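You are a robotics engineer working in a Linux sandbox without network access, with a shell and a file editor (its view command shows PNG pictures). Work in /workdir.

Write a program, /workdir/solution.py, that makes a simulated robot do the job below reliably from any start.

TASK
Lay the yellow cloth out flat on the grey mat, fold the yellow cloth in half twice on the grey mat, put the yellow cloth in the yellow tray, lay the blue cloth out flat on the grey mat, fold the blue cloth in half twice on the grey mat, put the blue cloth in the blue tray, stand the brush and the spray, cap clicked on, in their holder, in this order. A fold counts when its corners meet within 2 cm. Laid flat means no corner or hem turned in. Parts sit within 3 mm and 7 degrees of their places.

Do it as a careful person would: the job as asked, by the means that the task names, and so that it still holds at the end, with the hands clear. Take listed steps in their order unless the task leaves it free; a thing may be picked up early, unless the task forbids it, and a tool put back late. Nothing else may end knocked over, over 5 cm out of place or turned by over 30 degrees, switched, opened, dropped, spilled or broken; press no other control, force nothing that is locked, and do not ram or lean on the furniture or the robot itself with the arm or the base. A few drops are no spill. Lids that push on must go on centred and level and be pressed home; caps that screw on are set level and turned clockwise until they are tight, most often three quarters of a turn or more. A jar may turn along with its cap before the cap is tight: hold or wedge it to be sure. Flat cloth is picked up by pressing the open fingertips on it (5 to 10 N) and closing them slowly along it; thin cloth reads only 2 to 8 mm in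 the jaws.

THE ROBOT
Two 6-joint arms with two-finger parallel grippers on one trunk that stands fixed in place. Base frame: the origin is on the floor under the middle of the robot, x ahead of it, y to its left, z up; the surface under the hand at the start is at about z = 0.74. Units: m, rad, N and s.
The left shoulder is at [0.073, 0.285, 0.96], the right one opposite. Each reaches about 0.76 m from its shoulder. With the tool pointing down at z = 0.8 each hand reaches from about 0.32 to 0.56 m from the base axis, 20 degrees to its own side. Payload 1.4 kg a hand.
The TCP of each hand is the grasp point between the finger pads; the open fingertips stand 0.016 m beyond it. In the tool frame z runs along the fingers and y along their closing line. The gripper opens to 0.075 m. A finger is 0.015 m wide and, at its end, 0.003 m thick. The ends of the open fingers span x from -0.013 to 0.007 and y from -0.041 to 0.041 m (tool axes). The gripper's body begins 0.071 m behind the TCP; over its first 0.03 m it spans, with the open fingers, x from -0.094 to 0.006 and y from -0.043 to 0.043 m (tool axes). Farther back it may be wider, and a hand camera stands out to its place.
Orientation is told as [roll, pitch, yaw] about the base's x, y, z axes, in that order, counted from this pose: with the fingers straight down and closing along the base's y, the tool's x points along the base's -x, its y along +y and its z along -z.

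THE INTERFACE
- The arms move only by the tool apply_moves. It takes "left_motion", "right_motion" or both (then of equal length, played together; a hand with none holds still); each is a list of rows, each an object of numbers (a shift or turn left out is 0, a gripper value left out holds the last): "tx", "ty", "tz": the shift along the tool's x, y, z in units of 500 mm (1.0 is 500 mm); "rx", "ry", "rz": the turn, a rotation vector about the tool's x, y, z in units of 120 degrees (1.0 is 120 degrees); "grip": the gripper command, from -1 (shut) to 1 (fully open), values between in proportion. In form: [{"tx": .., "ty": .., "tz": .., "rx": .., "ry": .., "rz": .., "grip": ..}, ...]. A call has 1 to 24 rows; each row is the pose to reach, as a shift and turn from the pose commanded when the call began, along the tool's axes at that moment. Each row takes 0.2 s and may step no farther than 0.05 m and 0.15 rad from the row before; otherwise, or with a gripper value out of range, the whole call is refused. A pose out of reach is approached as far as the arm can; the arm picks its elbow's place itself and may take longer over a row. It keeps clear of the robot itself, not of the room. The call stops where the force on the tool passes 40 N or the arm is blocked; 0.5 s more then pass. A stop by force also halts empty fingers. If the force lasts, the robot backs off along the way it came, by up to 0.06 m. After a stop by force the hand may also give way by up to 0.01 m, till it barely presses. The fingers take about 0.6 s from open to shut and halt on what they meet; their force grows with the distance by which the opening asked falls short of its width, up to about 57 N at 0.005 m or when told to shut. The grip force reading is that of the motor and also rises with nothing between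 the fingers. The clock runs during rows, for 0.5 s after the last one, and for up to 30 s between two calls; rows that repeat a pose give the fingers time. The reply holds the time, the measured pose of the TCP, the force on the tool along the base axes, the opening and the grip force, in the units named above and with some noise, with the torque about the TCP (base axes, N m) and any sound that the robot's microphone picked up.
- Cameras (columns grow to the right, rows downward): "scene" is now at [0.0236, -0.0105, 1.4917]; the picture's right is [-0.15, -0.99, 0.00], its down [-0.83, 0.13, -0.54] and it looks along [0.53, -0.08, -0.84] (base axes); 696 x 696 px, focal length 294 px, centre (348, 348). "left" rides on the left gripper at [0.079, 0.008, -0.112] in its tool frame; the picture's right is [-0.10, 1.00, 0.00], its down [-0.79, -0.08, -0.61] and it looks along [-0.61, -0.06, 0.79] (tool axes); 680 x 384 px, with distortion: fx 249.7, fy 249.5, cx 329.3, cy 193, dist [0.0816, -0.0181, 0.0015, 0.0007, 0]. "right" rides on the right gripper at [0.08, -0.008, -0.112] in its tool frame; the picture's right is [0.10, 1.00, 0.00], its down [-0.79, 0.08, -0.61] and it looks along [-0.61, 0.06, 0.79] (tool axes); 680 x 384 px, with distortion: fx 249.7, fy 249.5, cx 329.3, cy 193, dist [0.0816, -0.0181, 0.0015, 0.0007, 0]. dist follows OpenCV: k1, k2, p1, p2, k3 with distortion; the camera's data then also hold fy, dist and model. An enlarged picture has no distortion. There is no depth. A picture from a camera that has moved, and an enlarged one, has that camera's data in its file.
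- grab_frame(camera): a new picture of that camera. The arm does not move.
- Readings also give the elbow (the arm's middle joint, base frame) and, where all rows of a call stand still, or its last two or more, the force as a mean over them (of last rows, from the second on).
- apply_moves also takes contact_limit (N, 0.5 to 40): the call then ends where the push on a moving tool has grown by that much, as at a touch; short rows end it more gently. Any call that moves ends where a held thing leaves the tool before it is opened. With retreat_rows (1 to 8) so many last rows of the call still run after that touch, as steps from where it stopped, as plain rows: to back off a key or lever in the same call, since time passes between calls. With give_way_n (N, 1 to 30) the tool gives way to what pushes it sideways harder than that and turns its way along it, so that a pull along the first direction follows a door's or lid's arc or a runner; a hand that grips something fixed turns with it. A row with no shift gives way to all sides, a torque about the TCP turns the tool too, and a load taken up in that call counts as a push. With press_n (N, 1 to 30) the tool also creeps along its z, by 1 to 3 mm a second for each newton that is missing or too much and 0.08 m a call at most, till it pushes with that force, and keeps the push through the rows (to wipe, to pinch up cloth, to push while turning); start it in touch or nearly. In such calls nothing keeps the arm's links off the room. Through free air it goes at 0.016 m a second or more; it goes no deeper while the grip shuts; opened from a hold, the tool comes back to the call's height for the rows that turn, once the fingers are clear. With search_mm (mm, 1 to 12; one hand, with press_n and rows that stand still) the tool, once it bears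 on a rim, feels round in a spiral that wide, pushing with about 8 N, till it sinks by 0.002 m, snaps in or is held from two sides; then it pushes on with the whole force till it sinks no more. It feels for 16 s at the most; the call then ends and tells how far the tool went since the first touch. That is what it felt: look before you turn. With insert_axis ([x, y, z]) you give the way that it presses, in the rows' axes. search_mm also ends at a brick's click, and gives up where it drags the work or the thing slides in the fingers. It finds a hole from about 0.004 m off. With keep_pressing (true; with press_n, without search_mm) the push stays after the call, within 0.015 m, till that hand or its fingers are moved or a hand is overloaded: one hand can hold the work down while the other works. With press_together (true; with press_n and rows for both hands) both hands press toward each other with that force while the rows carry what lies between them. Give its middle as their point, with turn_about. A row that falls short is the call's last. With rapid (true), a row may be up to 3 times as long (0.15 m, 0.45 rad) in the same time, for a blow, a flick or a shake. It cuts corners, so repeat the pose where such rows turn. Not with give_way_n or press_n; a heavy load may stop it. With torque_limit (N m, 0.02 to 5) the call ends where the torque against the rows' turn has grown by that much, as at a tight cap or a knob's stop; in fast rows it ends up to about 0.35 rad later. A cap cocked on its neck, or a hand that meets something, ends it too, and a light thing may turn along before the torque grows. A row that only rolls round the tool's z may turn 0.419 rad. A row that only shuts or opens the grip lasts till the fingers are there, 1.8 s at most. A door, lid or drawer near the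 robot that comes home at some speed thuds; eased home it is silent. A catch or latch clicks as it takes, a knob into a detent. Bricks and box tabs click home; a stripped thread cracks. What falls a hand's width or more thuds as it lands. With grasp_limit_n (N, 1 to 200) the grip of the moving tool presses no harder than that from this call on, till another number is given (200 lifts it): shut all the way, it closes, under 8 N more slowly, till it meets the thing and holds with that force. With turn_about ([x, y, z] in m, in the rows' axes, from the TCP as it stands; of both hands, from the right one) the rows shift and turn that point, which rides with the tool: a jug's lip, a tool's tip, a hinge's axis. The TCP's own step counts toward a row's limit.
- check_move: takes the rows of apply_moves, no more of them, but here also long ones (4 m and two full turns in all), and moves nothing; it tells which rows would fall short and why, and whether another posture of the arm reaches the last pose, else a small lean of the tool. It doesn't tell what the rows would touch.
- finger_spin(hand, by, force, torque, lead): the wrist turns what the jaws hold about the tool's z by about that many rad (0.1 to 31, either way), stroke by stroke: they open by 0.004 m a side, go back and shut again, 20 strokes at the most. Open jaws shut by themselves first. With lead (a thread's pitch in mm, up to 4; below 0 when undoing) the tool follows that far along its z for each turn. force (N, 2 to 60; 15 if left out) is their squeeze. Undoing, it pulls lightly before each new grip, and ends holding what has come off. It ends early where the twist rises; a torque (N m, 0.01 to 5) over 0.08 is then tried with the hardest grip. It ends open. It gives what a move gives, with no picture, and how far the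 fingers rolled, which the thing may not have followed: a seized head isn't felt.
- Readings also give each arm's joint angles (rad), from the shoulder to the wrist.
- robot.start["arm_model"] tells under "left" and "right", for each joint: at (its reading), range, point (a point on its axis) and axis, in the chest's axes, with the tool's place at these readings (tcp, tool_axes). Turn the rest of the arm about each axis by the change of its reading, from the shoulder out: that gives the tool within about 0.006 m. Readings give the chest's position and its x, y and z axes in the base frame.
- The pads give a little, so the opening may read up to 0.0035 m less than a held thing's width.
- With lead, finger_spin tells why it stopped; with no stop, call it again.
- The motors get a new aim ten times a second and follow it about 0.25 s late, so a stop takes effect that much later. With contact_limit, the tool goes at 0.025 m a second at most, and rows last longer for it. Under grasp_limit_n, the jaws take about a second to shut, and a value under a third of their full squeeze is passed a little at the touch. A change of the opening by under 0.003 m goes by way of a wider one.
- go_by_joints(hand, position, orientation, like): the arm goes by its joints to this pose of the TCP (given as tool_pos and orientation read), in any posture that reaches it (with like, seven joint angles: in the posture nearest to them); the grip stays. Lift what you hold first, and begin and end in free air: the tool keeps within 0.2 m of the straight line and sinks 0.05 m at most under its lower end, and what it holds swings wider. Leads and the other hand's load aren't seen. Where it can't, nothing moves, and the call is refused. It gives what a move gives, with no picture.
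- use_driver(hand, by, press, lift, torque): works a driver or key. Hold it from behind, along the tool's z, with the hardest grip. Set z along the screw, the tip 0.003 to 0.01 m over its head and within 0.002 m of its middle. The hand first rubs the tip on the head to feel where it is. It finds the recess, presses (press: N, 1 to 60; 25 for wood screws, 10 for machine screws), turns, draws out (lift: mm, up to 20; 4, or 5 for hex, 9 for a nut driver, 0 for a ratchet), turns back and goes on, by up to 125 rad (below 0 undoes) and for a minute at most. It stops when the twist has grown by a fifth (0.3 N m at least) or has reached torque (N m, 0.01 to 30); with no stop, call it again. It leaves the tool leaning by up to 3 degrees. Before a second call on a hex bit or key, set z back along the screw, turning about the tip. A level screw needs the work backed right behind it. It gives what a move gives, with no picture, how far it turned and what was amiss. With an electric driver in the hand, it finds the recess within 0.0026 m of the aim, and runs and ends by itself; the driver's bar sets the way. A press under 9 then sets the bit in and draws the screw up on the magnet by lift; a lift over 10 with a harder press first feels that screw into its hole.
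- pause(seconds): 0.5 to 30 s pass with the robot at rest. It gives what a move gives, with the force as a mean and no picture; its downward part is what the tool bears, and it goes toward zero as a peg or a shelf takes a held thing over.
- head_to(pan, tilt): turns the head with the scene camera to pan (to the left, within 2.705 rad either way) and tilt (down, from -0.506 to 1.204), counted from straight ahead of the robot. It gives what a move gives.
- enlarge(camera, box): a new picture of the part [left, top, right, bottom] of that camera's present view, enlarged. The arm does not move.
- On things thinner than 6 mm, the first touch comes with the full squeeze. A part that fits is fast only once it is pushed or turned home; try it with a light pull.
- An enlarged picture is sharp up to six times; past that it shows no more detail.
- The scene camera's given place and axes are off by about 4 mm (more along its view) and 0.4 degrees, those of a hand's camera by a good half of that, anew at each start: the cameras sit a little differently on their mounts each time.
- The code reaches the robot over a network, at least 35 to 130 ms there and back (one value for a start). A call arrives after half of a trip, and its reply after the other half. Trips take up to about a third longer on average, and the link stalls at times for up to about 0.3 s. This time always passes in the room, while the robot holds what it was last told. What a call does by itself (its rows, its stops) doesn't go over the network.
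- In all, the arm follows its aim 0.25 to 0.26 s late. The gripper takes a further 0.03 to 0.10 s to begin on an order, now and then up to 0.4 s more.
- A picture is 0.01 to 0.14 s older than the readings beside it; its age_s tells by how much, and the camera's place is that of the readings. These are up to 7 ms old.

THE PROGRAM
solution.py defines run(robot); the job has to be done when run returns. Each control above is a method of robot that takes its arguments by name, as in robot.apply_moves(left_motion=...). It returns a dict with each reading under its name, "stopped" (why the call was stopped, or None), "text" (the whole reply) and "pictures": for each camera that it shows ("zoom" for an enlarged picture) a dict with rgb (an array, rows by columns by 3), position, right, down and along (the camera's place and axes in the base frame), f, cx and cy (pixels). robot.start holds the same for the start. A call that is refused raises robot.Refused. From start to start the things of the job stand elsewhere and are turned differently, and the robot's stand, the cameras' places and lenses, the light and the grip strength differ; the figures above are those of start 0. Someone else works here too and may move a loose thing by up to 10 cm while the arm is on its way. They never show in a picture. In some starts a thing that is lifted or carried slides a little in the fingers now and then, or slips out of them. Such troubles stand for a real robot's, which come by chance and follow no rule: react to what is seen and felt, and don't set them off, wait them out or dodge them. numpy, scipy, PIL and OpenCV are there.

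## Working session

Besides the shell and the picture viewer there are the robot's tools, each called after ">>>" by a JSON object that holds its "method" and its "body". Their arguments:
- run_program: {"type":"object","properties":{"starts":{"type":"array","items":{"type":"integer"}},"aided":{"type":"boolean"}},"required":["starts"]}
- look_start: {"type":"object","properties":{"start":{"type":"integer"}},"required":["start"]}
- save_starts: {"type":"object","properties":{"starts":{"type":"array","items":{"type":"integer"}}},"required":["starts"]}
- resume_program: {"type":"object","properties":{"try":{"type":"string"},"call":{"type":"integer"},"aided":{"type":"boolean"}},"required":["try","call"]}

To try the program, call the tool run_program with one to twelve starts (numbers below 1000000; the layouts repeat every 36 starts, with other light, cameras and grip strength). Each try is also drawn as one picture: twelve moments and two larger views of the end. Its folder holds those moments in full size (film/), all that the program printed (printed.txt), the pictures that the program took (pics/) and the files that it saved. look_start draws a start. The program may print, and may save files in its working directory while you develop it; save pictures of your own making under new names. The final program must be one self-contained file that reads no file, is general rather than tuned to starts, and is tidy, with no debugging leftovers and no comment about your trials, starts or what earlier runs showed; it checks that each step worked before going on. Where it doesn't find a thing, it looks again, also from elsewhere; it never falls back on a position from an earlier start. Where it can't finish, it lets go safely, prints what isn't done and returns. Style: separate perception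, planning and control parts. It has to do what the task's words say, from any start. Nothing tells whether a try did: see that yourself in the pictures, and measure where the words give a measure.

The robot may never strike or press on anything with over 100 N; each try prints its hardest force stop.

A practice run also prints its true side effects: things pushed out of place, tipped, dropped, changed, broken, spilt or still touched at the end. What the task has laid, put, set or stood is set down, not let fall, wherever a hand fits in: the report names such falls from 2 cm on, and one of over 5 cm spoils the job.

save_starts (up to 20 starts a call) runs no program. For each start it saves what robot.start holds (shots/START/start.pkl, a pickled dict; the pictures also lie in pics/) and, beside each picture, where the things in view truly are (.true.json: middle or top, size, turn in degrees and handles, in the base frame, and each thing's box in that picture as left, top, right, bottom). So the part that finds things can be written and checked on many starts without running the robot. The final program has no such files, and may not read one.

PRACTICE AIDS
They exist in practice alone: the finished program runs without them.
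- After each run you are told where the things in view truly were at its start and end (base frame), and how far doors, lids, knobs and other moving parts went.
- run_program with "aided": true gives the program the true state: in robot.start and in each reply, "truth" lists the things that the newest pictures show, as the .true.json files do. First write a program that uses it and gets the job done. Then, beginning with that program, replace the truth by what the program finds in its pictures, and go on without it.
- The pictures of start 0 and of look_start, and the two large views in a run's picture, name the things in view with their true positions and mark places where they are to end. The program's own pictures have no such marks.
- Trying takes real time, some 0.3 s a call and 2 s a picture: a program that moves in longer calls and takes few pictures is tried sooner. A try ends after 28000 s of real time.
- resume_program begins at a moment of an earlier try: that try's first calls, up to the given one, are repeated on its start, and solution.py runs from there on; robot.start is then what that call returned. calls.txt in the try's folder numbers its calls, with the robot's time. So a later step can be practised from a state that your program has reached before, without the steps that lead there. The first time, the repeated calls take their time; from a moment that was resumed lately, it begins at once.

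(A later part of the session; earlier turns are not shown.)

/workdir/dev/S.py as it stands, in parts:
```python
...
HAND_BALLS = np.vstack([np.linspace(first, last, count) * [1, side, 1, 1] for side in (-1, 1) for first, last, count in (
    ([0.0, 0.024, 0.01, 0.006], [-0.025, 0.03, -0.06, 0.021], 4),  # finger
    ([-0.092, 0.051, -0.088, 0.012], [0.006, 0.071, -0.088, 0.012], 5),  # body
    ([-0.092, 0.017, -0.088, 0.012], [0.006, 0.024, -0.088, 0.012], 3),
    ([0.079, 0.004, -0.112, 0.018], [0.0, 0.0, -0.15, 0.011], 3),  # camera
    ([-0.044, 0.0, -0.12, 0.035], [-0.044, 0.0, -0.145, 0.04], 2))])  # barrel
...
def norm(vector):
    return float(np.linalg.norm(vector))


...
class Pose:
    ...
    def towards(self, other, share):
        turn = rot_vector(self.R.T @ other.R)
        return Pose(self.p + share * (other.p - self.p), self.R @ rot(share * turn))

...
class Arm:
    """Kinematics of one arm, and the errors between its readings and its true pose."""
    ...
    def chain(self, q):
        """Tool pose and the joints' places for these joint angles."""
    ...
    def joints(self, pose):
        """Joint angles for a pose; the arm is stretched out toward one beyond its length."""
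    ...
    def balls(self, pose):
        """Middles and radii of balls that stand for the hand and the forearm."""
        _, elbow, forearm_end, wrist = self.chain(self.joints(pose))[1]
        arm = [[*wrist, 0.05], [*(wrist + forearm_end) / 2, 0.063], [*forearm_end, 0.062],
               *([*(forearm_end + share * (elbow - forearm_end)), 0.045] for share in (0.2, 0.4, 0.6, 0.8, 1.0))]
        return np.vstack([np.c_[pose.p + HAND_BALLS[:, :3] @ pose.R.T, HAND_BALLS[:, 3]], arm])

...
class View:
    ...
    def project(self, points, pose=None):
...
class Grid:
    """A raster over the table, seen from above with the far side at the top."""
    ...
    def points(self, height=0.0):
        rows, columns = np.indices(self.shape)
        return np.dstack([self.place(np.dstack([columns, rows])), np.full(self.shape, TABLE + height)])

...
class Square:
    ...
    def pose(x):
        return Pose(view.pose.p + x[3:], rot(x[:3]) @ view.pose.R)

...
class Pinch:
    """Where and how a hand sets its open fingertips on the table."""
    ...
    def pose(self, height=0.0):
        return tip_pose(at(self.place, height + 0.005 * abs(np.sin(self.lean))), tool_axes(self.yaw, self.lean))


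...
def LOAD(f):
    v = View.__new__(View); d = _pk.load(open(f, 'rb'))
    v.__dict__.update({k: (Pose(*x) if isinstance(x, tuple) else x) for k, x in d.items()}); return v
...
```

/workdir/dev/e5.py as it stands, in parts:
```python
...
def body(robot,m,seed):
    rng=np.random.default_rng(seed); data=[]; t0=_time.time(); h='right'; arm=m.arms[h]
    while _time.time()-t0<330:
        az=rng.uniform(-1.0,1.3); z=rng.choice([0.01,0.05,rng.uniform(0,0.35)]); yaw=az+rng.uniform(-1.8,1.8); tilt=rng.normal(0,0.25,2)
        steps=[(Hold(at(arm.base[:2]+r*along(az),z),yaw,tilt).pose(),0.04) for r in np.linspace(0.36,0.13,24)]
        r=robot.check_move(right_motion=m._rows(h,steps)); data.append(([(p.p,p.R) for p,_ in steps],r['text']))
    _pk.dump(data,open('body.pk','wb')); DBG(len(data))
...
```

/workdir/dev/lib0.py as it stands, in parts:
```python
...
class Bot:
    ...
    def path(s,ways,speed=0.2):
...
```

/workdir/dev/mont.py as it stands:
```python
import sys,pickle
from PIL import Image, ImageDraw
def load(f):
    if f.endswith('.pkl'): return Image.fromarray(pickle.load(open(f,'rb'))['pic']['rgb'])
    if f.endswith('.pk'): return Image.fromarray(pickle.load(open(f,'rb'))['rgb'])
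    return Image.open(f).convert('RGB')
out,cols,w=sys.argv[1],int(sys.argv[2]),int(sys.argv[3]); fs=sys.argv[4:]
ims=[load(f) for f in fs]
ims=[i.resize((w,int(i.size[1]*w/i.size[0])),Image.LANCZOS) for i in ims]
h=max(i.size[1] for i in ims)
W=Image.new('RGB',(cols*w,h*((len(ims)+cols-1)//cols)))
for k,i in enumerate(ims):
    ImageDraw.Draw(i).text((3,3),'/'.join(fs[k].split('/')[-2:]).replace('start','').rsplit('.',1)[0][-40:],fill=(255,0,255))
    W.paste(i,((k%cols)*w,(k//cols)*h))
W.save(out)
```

View /workdir/runs/016_start32/film.png

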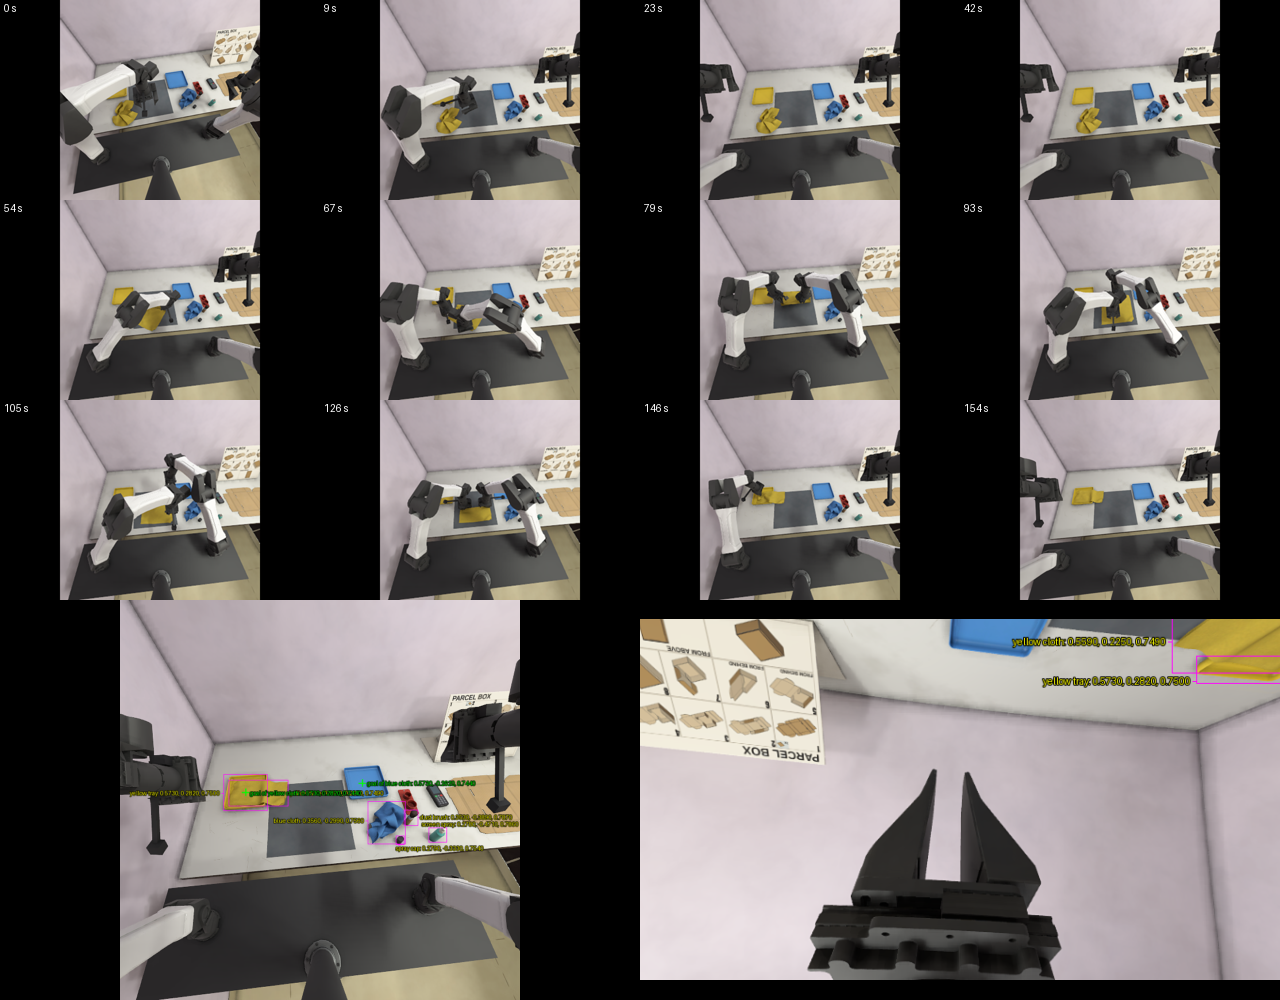

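```bash
cd /workdir && cat > dev/body.py <<'E'
import sys,pickle,re; sys.path.insert(0,'dev')
from S import *
D=pickle.load(open('runs/016_start15/body.pk','rb'))
import collections
C=collections.Counter()
for poses,t in D[:6]: print(t[:400].replace('\n',' | ')); print()
arm=Arm('right')
print('contact case')
l=Arm('left').chain(np.array([0.824, 0.724, 1.754, 0.654, 1.749, 0.817]))[0]; r=arm.chain(np.array([0.592, 1.122, 0.977, 0.724, 1.826, 0.525]))[0]
print(l.p,r.p)
A=Arm('left').balls(l);B=arm.balls(r)
d=np.linalg.norm(A[:,None,:3]-B[:,:3],axis=-1)-A[:,3:]-B[:,3]; print(d.min(),np.unravel_index(d.argmin(),d.shape),len(HAND_BALLS))
P={'left':Pinch(np.array([0.3,-0.002]),np.radians(-2),0.2).pose(),'right':Pinch(np.array([0.523,-0.009]),np.radians(-2),0.4).pose()}
A=Arm('left').balls(P['left']);B=arm.balls(P['right'])
d=np.linalg.norm(A[:,None,:3]-B[:,:3],axis=-1)-A[:,3:]-B[:,3]; print(d.min(),np.unravel_index(d.argmin(),d.shape))
print(A[-8:],B[12:15])
E
python3 dev/body.py; cat dev/meet.py | head -60
```

```text
right hand would fall short: row 17, 18, 19, 20, 21, 22, 23, 24 (row 17: the arm would meet the robot's body; short by 0.008 m and 0.0 rad; no clear posture reaches the last pose from here)

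right hand would fall short: row 11, 12, 13, 14, 15, 16, 17, 18, 19, 20, 21, 22, 23, 24 (row 11: the arm would meet the robot's body; short by 0.013 m and 0.0 rad; no clear posture reaches the last pose from here)

right hand would fall short: row 23, 24 (row 23: the arm would meet the robot's body; short by 0.012 m and 0.0 rad; no clear posture reaches the last pose from here)

right hand would fall short: row 23, 24 (row 23: the arm would meet the robot's body; short by 0.011 m and 0.0 rad; no clear posture reaches the last pose from here)

right hand would fall short: row 1, 2, 3, 4, 5, 6, 7, 8, 9, 10, 11, 12, 13, 14, 15, 16, 17, 18, 19, 20, 21, 22, 23, 24 (row 1: joint 4 at its end (1 is at the shoulder); short by 0.069 m and 0.698 rad; no clear posture reaches the last pose from here)

every row is in reach

contact case
[0.3066 0.0305 0.758 ] [ 0.5187 -0.0164  0.7625]
-0.0034235788258438274 (np.int64(4), np.int64(12)) 34
0.016275851766124467 (np.int64(26), np.int64(29))
[[ 0.3069 -0.0022  0.9285  0.05  ]
 [ 0.3038  0.0016  0.9652  0.063 ]
 [ 0.3007  0.0054  1.0018  0.062 ]
 [ 0.2763  0.0353  1.0343  0.045 ]
 [ 0.2518  0.0652  1.0668  0.045 ]
 [ 0.2274  0.0951  1.0992  0.045 ]
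 [ 0.203   0.125   1.1317  0.045 ]
 [ 0.1785  0.1549  1.1642  0.045 ]] [[ 0.4003 -0.0087  0.8291  0.018 ]
 [ 0.4294 -0.0077  0.862   0.0145]
 [ 0.4584 -0.0067  0.8948  0.011 ]]
import sys,re,pickle; sys.path.insert(0,'/workdir/dev')
from S import *
data=pickle.load(open('/workdir/runs/012_start14/meet.pk','rb'))
arms={h:Arm(h) for h in HANDS}
D=[];free=[];other=0
for st,t in data:
    r=re.search(r'row (\d+): the arm would meet the other arm; short by ([\d.]+) m',t)
    if r and int(r[1])>1:
        k=int(r[1])-1; f=np.clip(float(r[2])/0.0117,0,1)
        D.append({h:Pose(*st[h][k]).towards(Pose(*st[h][k-1]),f) for h in HANDS})
    elif 'every row' in t: free.append({h:Pose(*st[h][-1]) for h in HANDS})
    else: other+=1
print(len(D),len(free),other)
def pack(D): return {h:(np.array([d[h].p for d in D]),np.array([d[h].R for d in D]),np.array([arms[h].chain(arms[h].joints(d[h]))[1] for d in D])) for h in HANDS}
PD,PF=pack(D),pack(free)
def balls(P,x,h):
    p,R,J=P[h]; s=SIDE[h]
    L=[];r=[]
    def seg(a,b,n,ra,rb=None):
        for t in np.linspace(0,1,n): L.append(np.array(a)*(1-t)+np.array(b)*t); r.append(ra*(1-t)+(ra if rb is None else rb)*t)
    for y in (-1,1):
        seg([0,0.024*y,0.01],[-0.025,0.03*y,-0.06],3,x[0],x[1])
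        seg([x[2],x[3]*y,x[4]],[x[5],x[6]*y,x[4]],4,x[7])
    seg([x[2],0,x[4]],[x[5],0,x[4]],2,x[7])
    seg([-0.044,0,-0.11],[-0.044,0,x[8]],3,x[9],x[10])
    seg([x[11],0.008*s,-0.112],[0.0,0,-0.15],3,x[12],x[13])
    W=p[:,None]+np.einsum('nij,kj->nki',R,np.array(L))
    E=[J[:,2]*(1-t)+J[:,3]*t for t in (0,0.5)]+[J[:,2]*(1-t)+J[:,1]*t for t in (0.2,0.4,0.6)]
    return np.concatenate([W,np.stack(E,1)],1),np.r_[r,x[14],x[15],x[16],x[16],x[16]]
def gap(P,x):
    (a,ra),(b,rb)=balls(P,x,'left'),balls(P,x,'right')
    return (np.linalg.norm(a[:,:,None]-b[:,None],axis=-1)-ra[:,None]-rb).min((1,2))
x0=np.array([.008,.02,-.085,.035,-.085,-.005,.035,.02,-.17,.035,.035,.079,.02,.01,.04,.04,.04])
f=least_squares(lambda x:np.r_[gap(PD,x)/0.003,np.minimum(gap(PF,x),0)/0.003,(x-x0)/0.02],x0,loss='soft_l1')
g=gap(PD,f.x); print(f.x.round(4)); print(np.percentile(g,[0,1,5,25,50,75,95,99,100]).round(4)); print(np.percentile(gap(PF,f.x),[0,5,50]))
print(np.percentile(gap(PD,x0),[0,5,25,50,75,95,100]),np.percentile(gap(PF,x0),[0,5,25,50,75,95,100]))
import collections
print(collections.Counter(re.sub(r'[\d.]+','N',t)[:170] for _,t in data).most_common(12))
# against the parked other arm?
for h,o in (('left','right'),('right','left')):
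    S_=[]
    for st,t in data:
        r=re.search(h+r' hand would fall short: row \d+[^(]*\(row (\d+): the arm would meet the other arm',t)
        if r and int(r[1])>1: S_.append({h:Pose(*st[h][int(r[1])-1]),o:parking_pose(o)})
    if S_: print(h,len(S_),np.percentile(gap(pack(S_),x0),[0,5,25,50,75,95,100]))
print('-----')
for st,t in data[:45]:
    P=pack([{h:Pose(*st[h][k]) for h in HANDS} for k in range(24)]); g=gap(P,x0)
    q=[np.degrees(arms[h].joints(Pose(*st[h][0]))[[0,4,5]]).round() for h in HANDS]
    print(int(np.argmax(g<0))+1,round(g[-1],3),q,re.sub(r'(, \d+){4,}','..',t).replace('hand would fall short','').replace('; another posture of the arm reaches the last pose','').replace('the arm would meet the','').replace('\n',' // ')[:150])
```

```bash
cd /workdir && python3 -c "
import cv2
a=cv2.imread('runs/016_start32/film/07_93s.png'); print(a.shape)
b=cv2.imread('runs/016_start32/film/09_126s.png')
c=cv2.imread('runs/016_start32/film/03_42s.png')
h=a.shape[0]
f=lambda im:cv2.resize(im[int(.2*h):int(.75*h),int(.2*h):int(.8*h)],None,fx=1.6*696/h,fy=1.6*696/h,interpolation=cv2.INTER_CUBIC)
g=cv2.resize(c,(f(a).shape[0],)*2)
cv2.imwrite('/tmp/m.png',cv2.hconcat([f(a),f(b),g]))"
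```

```text
(400, 640, 3)
```

View /tmp/m.png

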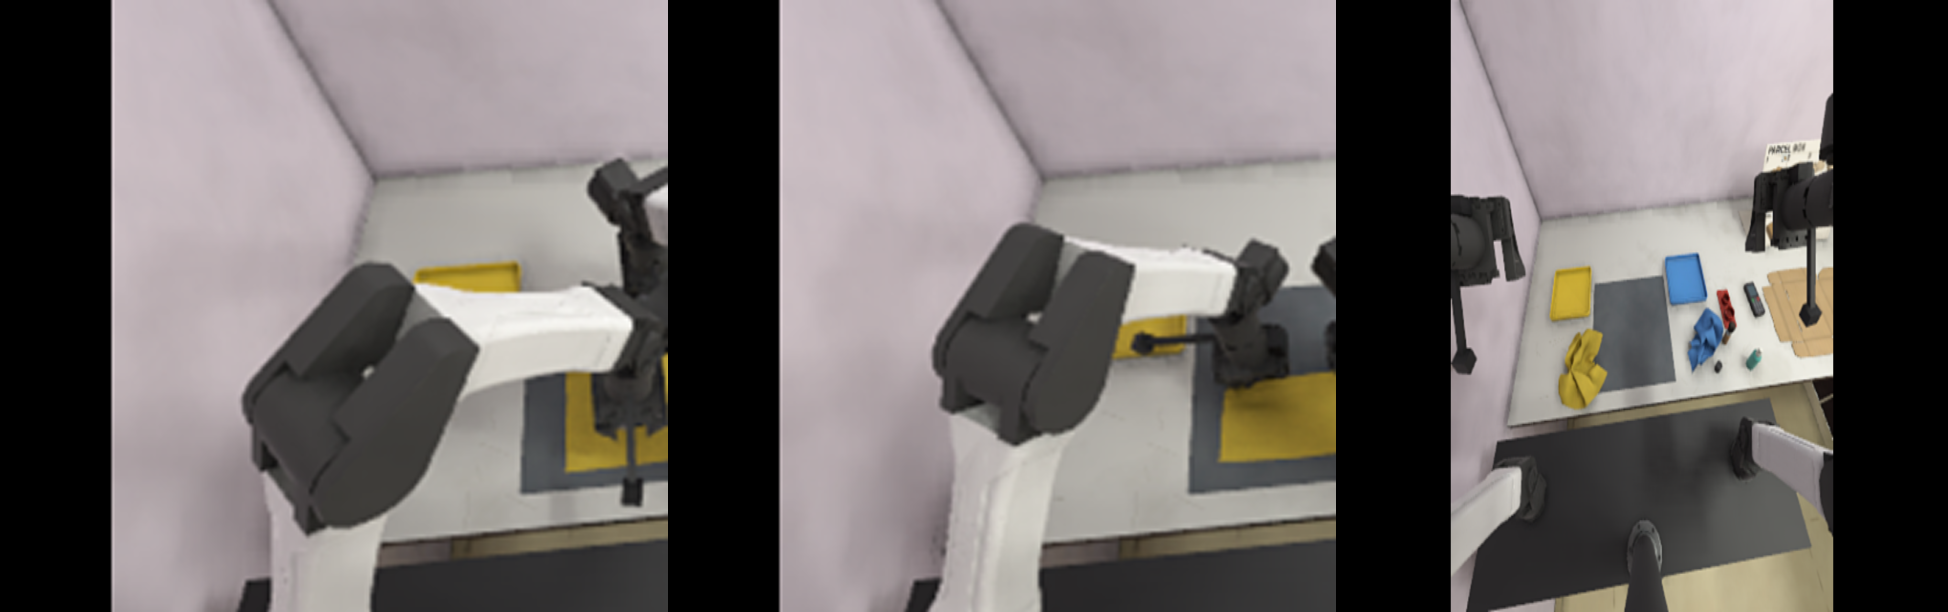

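```bash
cd /workdir && cat > dev/body.py <<'E'
import sys,pickle,re; sys.path.insert(0,'dev')
from S import *
import collections
D=pickle.load(open('runs/016_start15/body.pk','rb'))
arm=Arm('right'); hit=[]; free=[]; C=collections.Counter(); J=collections.defaultdict(list)
for poses,t in D:
    r=re.search(r"row (\d+): ([^;]*); short by ([\d.]+) m",t)
    P=[Pose(*p) for p in poses]
    if not r: free.append(P[-1]); C['free']+=1; continue
    k=int(r[1])-1; C[r[2][:40]]+=1
    if k>0:
        free.append(P[k-1])
        if 'body' in r[2]: hit.append(P[k].towards(P[k-1],min(1.5,float(r[3])/0.01)))
        else: J[r[2][:40]].append(arm.joints(P[k]))
print(C)
for k,v in J.items(): print(k,np.percentile(v,[0,50,100],axis=0).round(2))
H=np.array([arm.balls(p) for p in hit]); F=np.array([arm.balls(p) for p in free])
def gap(B,x):
    d=np.stack([B[...,0]-x[0],np.maximum(B[...,2]-x[1],x[2]-B[...,2]),abs(B[...,1])-x[3]],-1)
    return (np.linalg.norm(np.maximum(d,0),axis=-1)+np.minimum(d.max(-1),0)-B[...,3])
f=least_squares(lambda x:np.r_[gap(H,x).min(1),np.minimum(gap(F,x).min(1),0)]/0.003,[0.16,0.9,0.85,0.45],loss='soft_l1'); print(f.x)
g=gap(H,f.x); print(np.percentile(g.min(1),[0,1,5,25,50,75,95,99,100])); print(np.percentile(gap(F,f.x).min(1),[0,1,5,25]))
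for i in np.unique(g.argmin(1)): s=g.argmin(1)==i; print(i,s.sum(),np.percentile(g.min(1)[s],[0,50,100]), H[s,i,:3].min(0),H[s,i,:3].max(0))
print(np.percentile([arm.joints(p)[2] for p in free],[50,90,99,100]))
for p,gg in zip(hit,g.min(1)):
    if gg>0.015: print(round(gg,3),p.p,arm.joints(p))
E
python3 dev/body.py
```

```text
Counter({"the arm would meet the robot's body": 420, 'joint 4 at its end (1 is at the shoulder': 67, 'free': 64})
joint 4 at its end (1 is at the shoulder [[-1.   -0.76  1.7   1.55  1.28 -1.77]
 [-0.41 -0.48  1.99  1.56  1.58  0.04]
 [ 0.95 -0.29  2.16  1.58  2.22  1.71]]
[0.2027 0.8683 0.8909 0.4453]
[-0.027  -0.0143 -0.0079 -0.0015  0.0013  0.0052  0.0135  0.035   0.054 ]
[-0.027  -0.0134 -0.0065 -0.0008]
0 8 [0.0075 0.0232 0.054 ] [ 0.128  -0.3979  0.8724] [ 0.2169 -0.1993  0.9269]
1 3 [0.0019 0.0024 0.0041] [ 0.1382 -0.4401  0.878 ] [ 0.1835 -0.0033  0.8834]
3 41 [-0.0077  0.0005  0.0175] [ 0.1634 -0.4522  0.8593] [ 0.2246 -0.0046  0.8896]
4 1 [0.0027 0.0027 0.0027] [ 0.2    -0.4263  0.8762] [ 0.2    -0.4263  0.8762]
6 6 [0.0005 0.0018 0.0069] [ 0.1714 -0.4361  0.8778] [ 0.1992 -0.3624  0.8872]
7 8 [-0.0006  0.0005  0.0065] [ 0.1486 -0.4559  0.8785] [ 0.2005 -0.2691  0.8837]
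8 16 [-0.0003  0.0032  0.016 ] [ 0.1019 -0.4448  0.8629] [ 0.2159 -0.2495  0.8934]
11 12 [0.0004 0.0028 0.0259] [ 0.1788 -0.4538  0.8532] [ 0.2094 -0.1843  0.8892]
12 35 [-0.0067 -0.0009  0.0127] [ 0.0973 -0.4531  0.8697] [0.217  0.0373 0.899 ]
13 17 [-0.0031  0.0041  0.0106] [ 0.1933 -0.4352  0.8691] [0.2216 0.0002 0.8852]
15 42 [-0.0208 -0.0032  0.0142] [ 0.2034 -0.4742  0.8741] [0.2504 0.0375 0.9063]
16 7 [-0.0129 -0.0085  0.0014] [ 0.2095 -0.3589  0.8844] [0.2386 0.0795 0.8946]
17 8 [0.0099 0.0238 0.0524] [ 0.1126 -0.3332  0.8724] [ 0.239  -0.1608  0.9141]
18 3 [0.0063 0.0132 0.0134] [ 0.1903 -0.2858  0.8736] [ 0.2033 -0.1789  0.8927]
19 7 [-0.0035  0.001   0.0217] [ 0.1873 -0.4325  0.8726] [ 0.2351 -0.0563  0.8921]
20 50 [-0.0054 -0.0005  0.0102] [ 0.1684 -0.4561  0.861 ] [0.2236 0.0368 0.8902]
21 5 [-0.0002  0.0033  0.0053] [ 0.1707 -0.4272  0.8749] [0.2133 0.0149 0.8801]
22 7 [0.0012 0.0027 0.0062] [ 0.1863 -0.2883  0.8809] [ 0.2136 -0.0122  0.8862]
23 5 [-0.0001  0.003   0.0073] [ 0.1708 -0.2082  0.8765] [0.2086 0.1155 0.8877]
24 7 [-0.0004  0.0002  0.0094] [ 0.1604 -0.415   0.8695] [0.1994 0.0122 0.8859]
25 14 [-0.0002  0.0028  0.0122] [ 0.1548 -0.4172  0.8694] [ 0.215  -0.0278  0.8865]
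26 2 [0.0004 0.002  0.0037] [ 0.1992 -0.2305  0.8758] [ 0.2068 -0.0325  0.8785]
27 2 [0.0001 0.0013 0.0025] [ 0.2048 -0.2342  0.878 ] [0.2094 0.0148 0.8803]
28 9 [0.0002 0.0071 0.0113] [ 0.1754 -0.4597  0.8712] [ 0.2176 -0.0838  0.8906]
29 41 [-0.0065 -0.0008  0.013 ] [ 0.0906 -0.4653  0.8671] [0.2051 0.0192 0.8981]
30 15 [-0.0014  0.0048  0.0141] [ 0.1874 -0.4597  0.8631] [ 0.2221 -0.0182  0.8908]
34 4 [-0.027   0.0024  0.0147] [ 0.1787 -0.4987  0.884 ] [ 0.254  -0.164   0.9018]
[2.4974 2.7293 2.8833 2.9454]
0.019 [ 0.1356 -0.1676  0.9035] [ 1.082  -0.5132  2.4929  0.9342  1.522  -0.2924]
0.033 [ 0.2353 -0.3479  0.9149] [ 0.2489 -0.2795  2.4212  0.924   2.1318 -0.0305]
0.028 [ 0.17   -0.2008  0.918 ] [ 0.8308 -0.7872  2.5619  1.1046  1.3958 -1.5416]
0.054 [ 0.2028 -0.2259  0.9383] [ 0.3981 -0.5138  2.3579  1.0426  1.4774 -0.0578]
0.019 [ 0.1789 -0.2196  0.9113] [ 1.0201 -0.2723  2.3925  1.0856  1.9199 -0.0571]
0.034 [ 0.1484 -0.4122  0.9218] [-0.8313 -0.722   2.5115  1.1714  1.8891  1.584 ]
0.052 [ 0.2404 -0.3027  0.9323] [ 0.3612 -0.4311  2.3888  0.9549  1.9905  0.0381]
0.037 [ 0.1548 -0.3939  0.9241] [-1.2019 -0.6046  2.4796  1.1946  1.4861  1.1749]
0.017 [ 0.2037 -0.3525  0.8043] [-0.3601  0.4401  2.249   0.9086  1.6956  0.5339]
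0.036 [ 0.1938 -0.2668  0.9238] [ 0.9149 -0.572   2.5273  1.1736  1.8711 -1.057 ]
0.035 [ 0.1387 -0.18    0.9236] [ 0.8788 -0.7577  2.5229  1.1368  1.734   1.4274]
0.022 [ 0.2279 -0.2705  0.8619] [ 0.4634 -0.1057  2.4478  0.8177  1.946   0.3067]
0.016 [ 0.2266 -0.4351  0.7642] [-1.0942  0.5923  2.2485  0.6966  1.285   1.1886]
0.026 [ 0.2247 -0.4565  0.7657] [-1.0621  0.3602  2.447   0.4009  1.4019  1.1522]
```

```bash
cd /workdir && cat > dev/zoom.py <<'E'
import sys; sys.path.insert(0,'/workdir/dev')
from S import *
def crop(f,xy,half=0.05,n=400):
    v=LOAD(f); g=Grid(xy,half,2*half/(n-1)); px=v.project(g.points(0.002)).astype(np.float32)
    im=cv2.remap(v.rgb,px[...,0],px[...,1],cv2.INTER_CUBIC).astype(np.float32)
    m=np.percentile(im.max(-1),98); return np.clip((im/m)**1.6*250,0,255).astype(np.uint8)
if __name__=='__main__':
    R='runs/016_start'
    L=[(R+'32/d001_dragged.pk',(0.25,0.03)),(R+'32/d003_laid.pk',(0.31,-0.11)),(R+'32/d007_fold2.pk',(0.32,-0.1)),(R+'0/d003_laid.pk',(0.3,-0.09)),(R+'0/d005_laid.pk',(0.32,-0.1)),(R+'0/d007_laid.pk',(0.32,-0.11)),(R+'0/d005_laid.pk',(0.29,0.1)),(R+'14/d007_laid.pk',(0.54,-0.1))]
    ims=[crop(*l) for l in L]
    cv2.imwrite('/tmp/m.png',np.vstack([np.hstack(ims[:4]),np.hstack(ims[4:])])[...,::-1])
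E
python3 dev/zoom.py; sed -n '93,96p' runs/016_start32/texts.txt | cut -c1-330
```

```text
#93 apply_moves rows=1 dt=0.8 time_s: 146.6 | left_tool_pos: [0.5767, 0.3051, 0.7667] | left_force: [-7.0, -0.5, 0.5] | left_gripper_width: 0.002 | left_gripper_force: 60.1 | left_joint angles: [-0.038, 1.089, 0.0, 1.011, 0.82, 1.311, -0.717] | right_tool_pos: [0.332, -0.3384, 1.1461] | right_force: [0.3, 1.2, 1.0] | right_gripp
#94 apply_moves rows=3 dt=1.2 time_s: 147.8 | left_tool_pos: [0.5773, 0.3052, 0.7591] | left_force: [-6.3, 0.1, 7.1] | left_gripper_width: 0.002 | left_gripper_force: 59.8 | left_joint angles: [-0.04, 1.112, 0.0, 0.998, 0.815, 1.306, -0.719] | right_tool_pos: [0.332, -0.3385, 1.1461] | right_force: [0.1, -0.4, 0.6] | right_gripp
#95 apply_moves rows=8 dt=2.4 time_s: 150.2 | left_tool_pos: [0.5886, 0.3308, 0.7375] | left_force: [12.7, 1.0, -0.4] | left_gripper_width: 0.0395 | left_gripper_force: 0.1 | left_joint angles: [-0.096, 1.398, 0.0, 0.51, 1.114, 1.271, -0.771] | right_tool_pos: [0.3319, -0.3386, 1.146] | right_force: [0.4, 1.0, 1.2] | right_gripp
#96 apply_moves rows=2 dt=1.1 time_s: 151.3 | left_tool_pos: [0.5803, 0.3315, 0.7779] | left_force: [-3.0, -0.3, 0.4] | left_gripper_width: 0.0395 | left_gripper_force: 0.0 | left_joint angles: [-0.098, 1.388, 0.0, 0.37, 1.297, 1.276, -0.77] | right_tool_pos: [0.3319, -0.3386, 1.146] | right_force: [1.0, -0.3, 0.2] | right_gripp
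```

View /tmp/m.png

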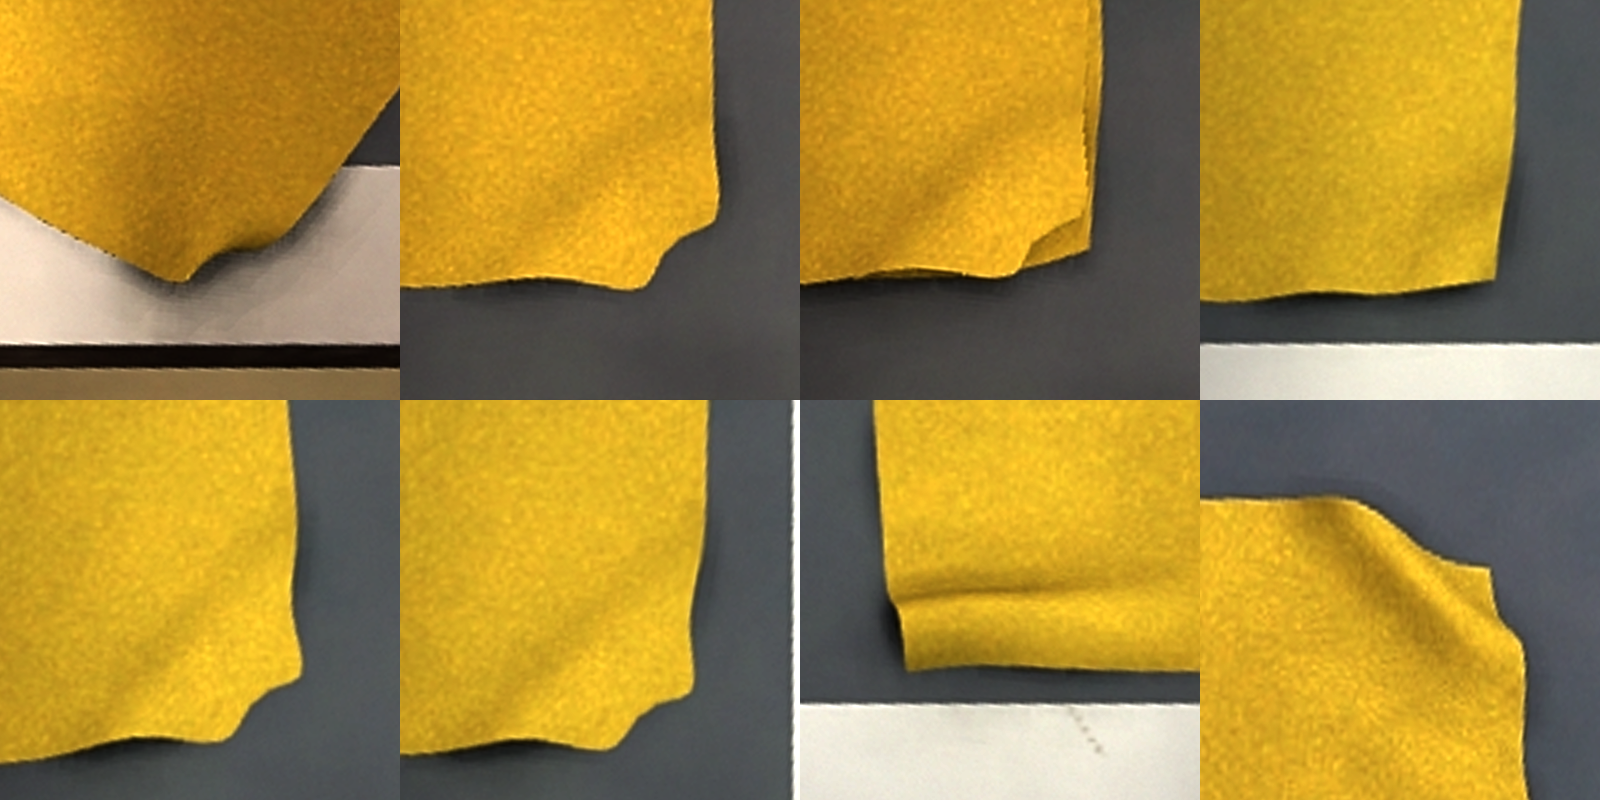

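```bash
cd /workdir && sed -n 18,46p dev/e4.py | cut -c1-260; ls runs/015_start0/*.jpg; grep -h "closed\|fold" runs/015_start{0,6,32}/log.txt | cut -c1-200 | head -50
```

```text
        x0=mat.middle[0]-0.18; y0=mat.middle[1]; gap=0.252-used; g0=min(norm(d),gap)
        path=[{h:P[h].pose(0.04) for h in HANDS}]+[pair(m,mid+s*(np.array([x0,y0])-mid),0.05+0.23*min(1,1.5*s),g0+s*(gap-g0),Y,turn*(1-s)) for s in (0.33,0.67,1)]
        m.move(ways(path),speed=0.18); DBG('hang',state(m,HANDS))
        path=[pair(m,[x0+dx,y0],z,gap,Y) for dx,z in ((0,0.24),(0.04,0.19),(0.13,0.10),(0.21,0.02),(0.24,0.002))]
        m.move(ways(path),speed=0.12); DBG('laid',state(m,HANDS))
        release(m,HANDS,press=5); park(m); cl=look(m,c,mat,'yellow',tray,'laid'); f=four(cl); DBG('four',f and f[0])
    for k in range(2):
        slide(m,cl,f[1],mat,T+[0.015*k-0.01,0]); cl=look(m,c,mat,'yellow',tray,'slid'); f=four(cl); DBG('four',f and f[0])
        if f[0]<0.012: break
    # fold 1 by the mid-line
    q=[k.place for k in f[1]]; mids=[(q[k]+q[(k+1)%4])/2 for k in range(4)]
    L,R=max(mids,key=lambda p:p[1]),min(mids,key=lambda p:p[1]); e=unit(L-R); turn=heading(e)-np.pi/2; fw=-left_of(e); mid=(L+R)/2
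    P={}
    for h,p in (('left',L),('right',R)):
        place=p-SIDE[h]*e*0.012; yaw=turn-SIDE[h]*np.pi/2
        P[h]=next(x for x in (Pinch(place,yaw,l) for l in np.arange(0.2,0.7,0.05)) if in_reach(m.arms[h],x.pose(),x.pose(0.05)))
    pinch(m,P); gap=norm(P['left'].place-P['right'].place)+0.003; Y={'left':-np.pi/2,'right':np.pi/2}
    m.move(ways([{h:P[h].pose(0.03) for h in HANDS},pair(m,mid,0.135,gap,Y,turn,0.2)]),speed=0.12); DBG('up',state(m,HANDS)); snap(c,'up',['left'])
    path=[pair(m,mid+fw*dx,z,gap,Y,turn,0.2) for dx,z in ((0.04,0.135),(0.04,0.10),(0.0,0.06),(-0.05,0.015),(-0.075,0.002))]
    m.move(ways(path),speed=0.10); DBG('down',state(m,HANDS)); snap(c,'down',['left'])
    release(m,HANDS,0.02); park(m); cl=look(m,c,mat,'yellow',tray,'fold1')
    # fold 2 by one hand
    (cx,cy),(w,l),a=cv2.minAreaRect(cl.outline.astype(np.float32)); e=along(np.radians(a if w>l else a+90)); e*=np.sign(e[1]); mid=np.array([cx,cy]); h='left'
    def one(place,yaw): return next(x for x in (Pinch(place,yaw,l) for l in np.arange(0.0,0.7,0.05)) if in_reach(m.arms[h],x.pose(),x.pose(0.05)))
    def hold(p,z,tilt=0): return reachable_hold(m.arms[h],at(p,z),yaw,-tilt*e).pose()
    yaw=heading(e)-np.pi/2; pinch(m,{h:one(mid,yaw)})
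    m.move({h:[hold(mid,0.03),hold(mid,0.14)]},speed=0.12); DBG('up',state(m,[h])); snap(c,'up2',['left','right']); SAVE('up2',c.scene(mid,0.12,0.15).rgb)
    m.move({h:[hold(mid+e*dy,z,t) for dy,z,t in ((-0.04,0.14,0),(-0.04,0.10,0),(0,0.06,0.1),(0.05,0.02,0.3),(0.075,0.006,0.5))]},speed=0.1); snap(c,'down2',['left'])
    release(m,[h],0.025); park(m,[h]); cl=look(m,c,mat,'yellow',tray,'fold2')
runs/015_start0/d002_dragged.jpg
runs/015_start0/d003_plan.jpg
runs/015_start0/d005_laid.jpg
runs/015_start0/d007_slid.jpg
 closed 0 None l [0.29  0.174] z=0.1 tilt=-0.0 w=1.6 F=[-1.  2.  8.] t=49.8 [56.8]
 closed 0 None l [0.461 0.091] z=-0.1 tilt=-0.3 w=1.8 F=[-1. -0. 10.] | r [ 0.371 -0.067] z=0.4 tilt=1.2 w=1.9 F=[0. 0. 8.] t=76.9 [56.9, 56.9]
 closed 1 None l [0.321 0.153] z=-0.2 tilt=-0.2 w=1.3 F=[-1.  1.  7.] t=49.0 [57.1]
 closed 1 None l [0.462 0.117] z=-0.2 tilt=-0.8 w=2.4 F=[-2.  1.  6.] | r [ 0.453 -0.079] z=0.9 tilt=0.0 w=2.3 F=[0. 1. 7.] t=101.0 [10.1, 9.1]
 closed again l [0.462 0.117] z=-0.2 tilt=-0.8 w=2.4 F=[-2.  1.  6.] | r [ 0.453 -0.079] z=0.9 tilt=0.0 w=2.3 F=[ 0. -0.  7.] t=101.8 [9.8, 8.5]
fold1 area 310 [([0.512, 0.12], 0.65, 96, [169.0, 23.0]), ([0.394, 0.135], 0.22, 92, [91.0, 26.0]), ([0.376, -0.113], 0.07, 61, [9.0, 82.0]), ([0.494, -0.123], 0.49, 99, [29.0, 37.0])]
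 closed 1 None l [0.441 0.007] z=0.1 tilt=-0.0 w=1.3 F=[ 0. -1.  8.] t=126.0 [57.2]
fold2 area 174 [([0.358, 0.002], 0.05, 124, [17.0, 14.0]), ([0.372, -0.018], 0.13, 113, [11.0, 36.0]), ([0.452, -0.087], 0.15, 100, [92.0, 17.0]), ([0.536, -0.002], 0.09, 55, [9.0, 28.0])]
 closed 1 None l [0.312 0.137] z=1.0 tilt=0.2 w=2.2 F=[-0.  1.  6.] t=53.9 [6.9]
 closed again l [0.312 0.137] z=1.0 tilt=0.2 w=2.2 F=[-0.  2.  7.] t=54.7 [6.8]
```

```bash
cd /workdir && python3 dev/mont.py /tmp/m.png 4 480 runs/015_start6/*{fold1,up,up2,down2,fold2}*.jpg 2>&1 | tail -1; ls runs/015_start6/*.jpg
```

```text
runs/015_start6/d002_dragged.jpg
runs/015_start6/d004_slid.jpg
runs/015_start6/d006_slid.jpg
runs/015_start6/d007_up_left.jpg
runs/015_start6/d008_down_left.jpg
runs/015_start6/d010_fold1.jpg
runs/015_start6/d011_up2_left.jpg
runs/015_start6/d012_up2_right.jpg
runs/015_start6/d013_up2.jpg
runs/015_start6/d014_down2_left.jpg
runs/015_start6/d016_fold2.jpg
```

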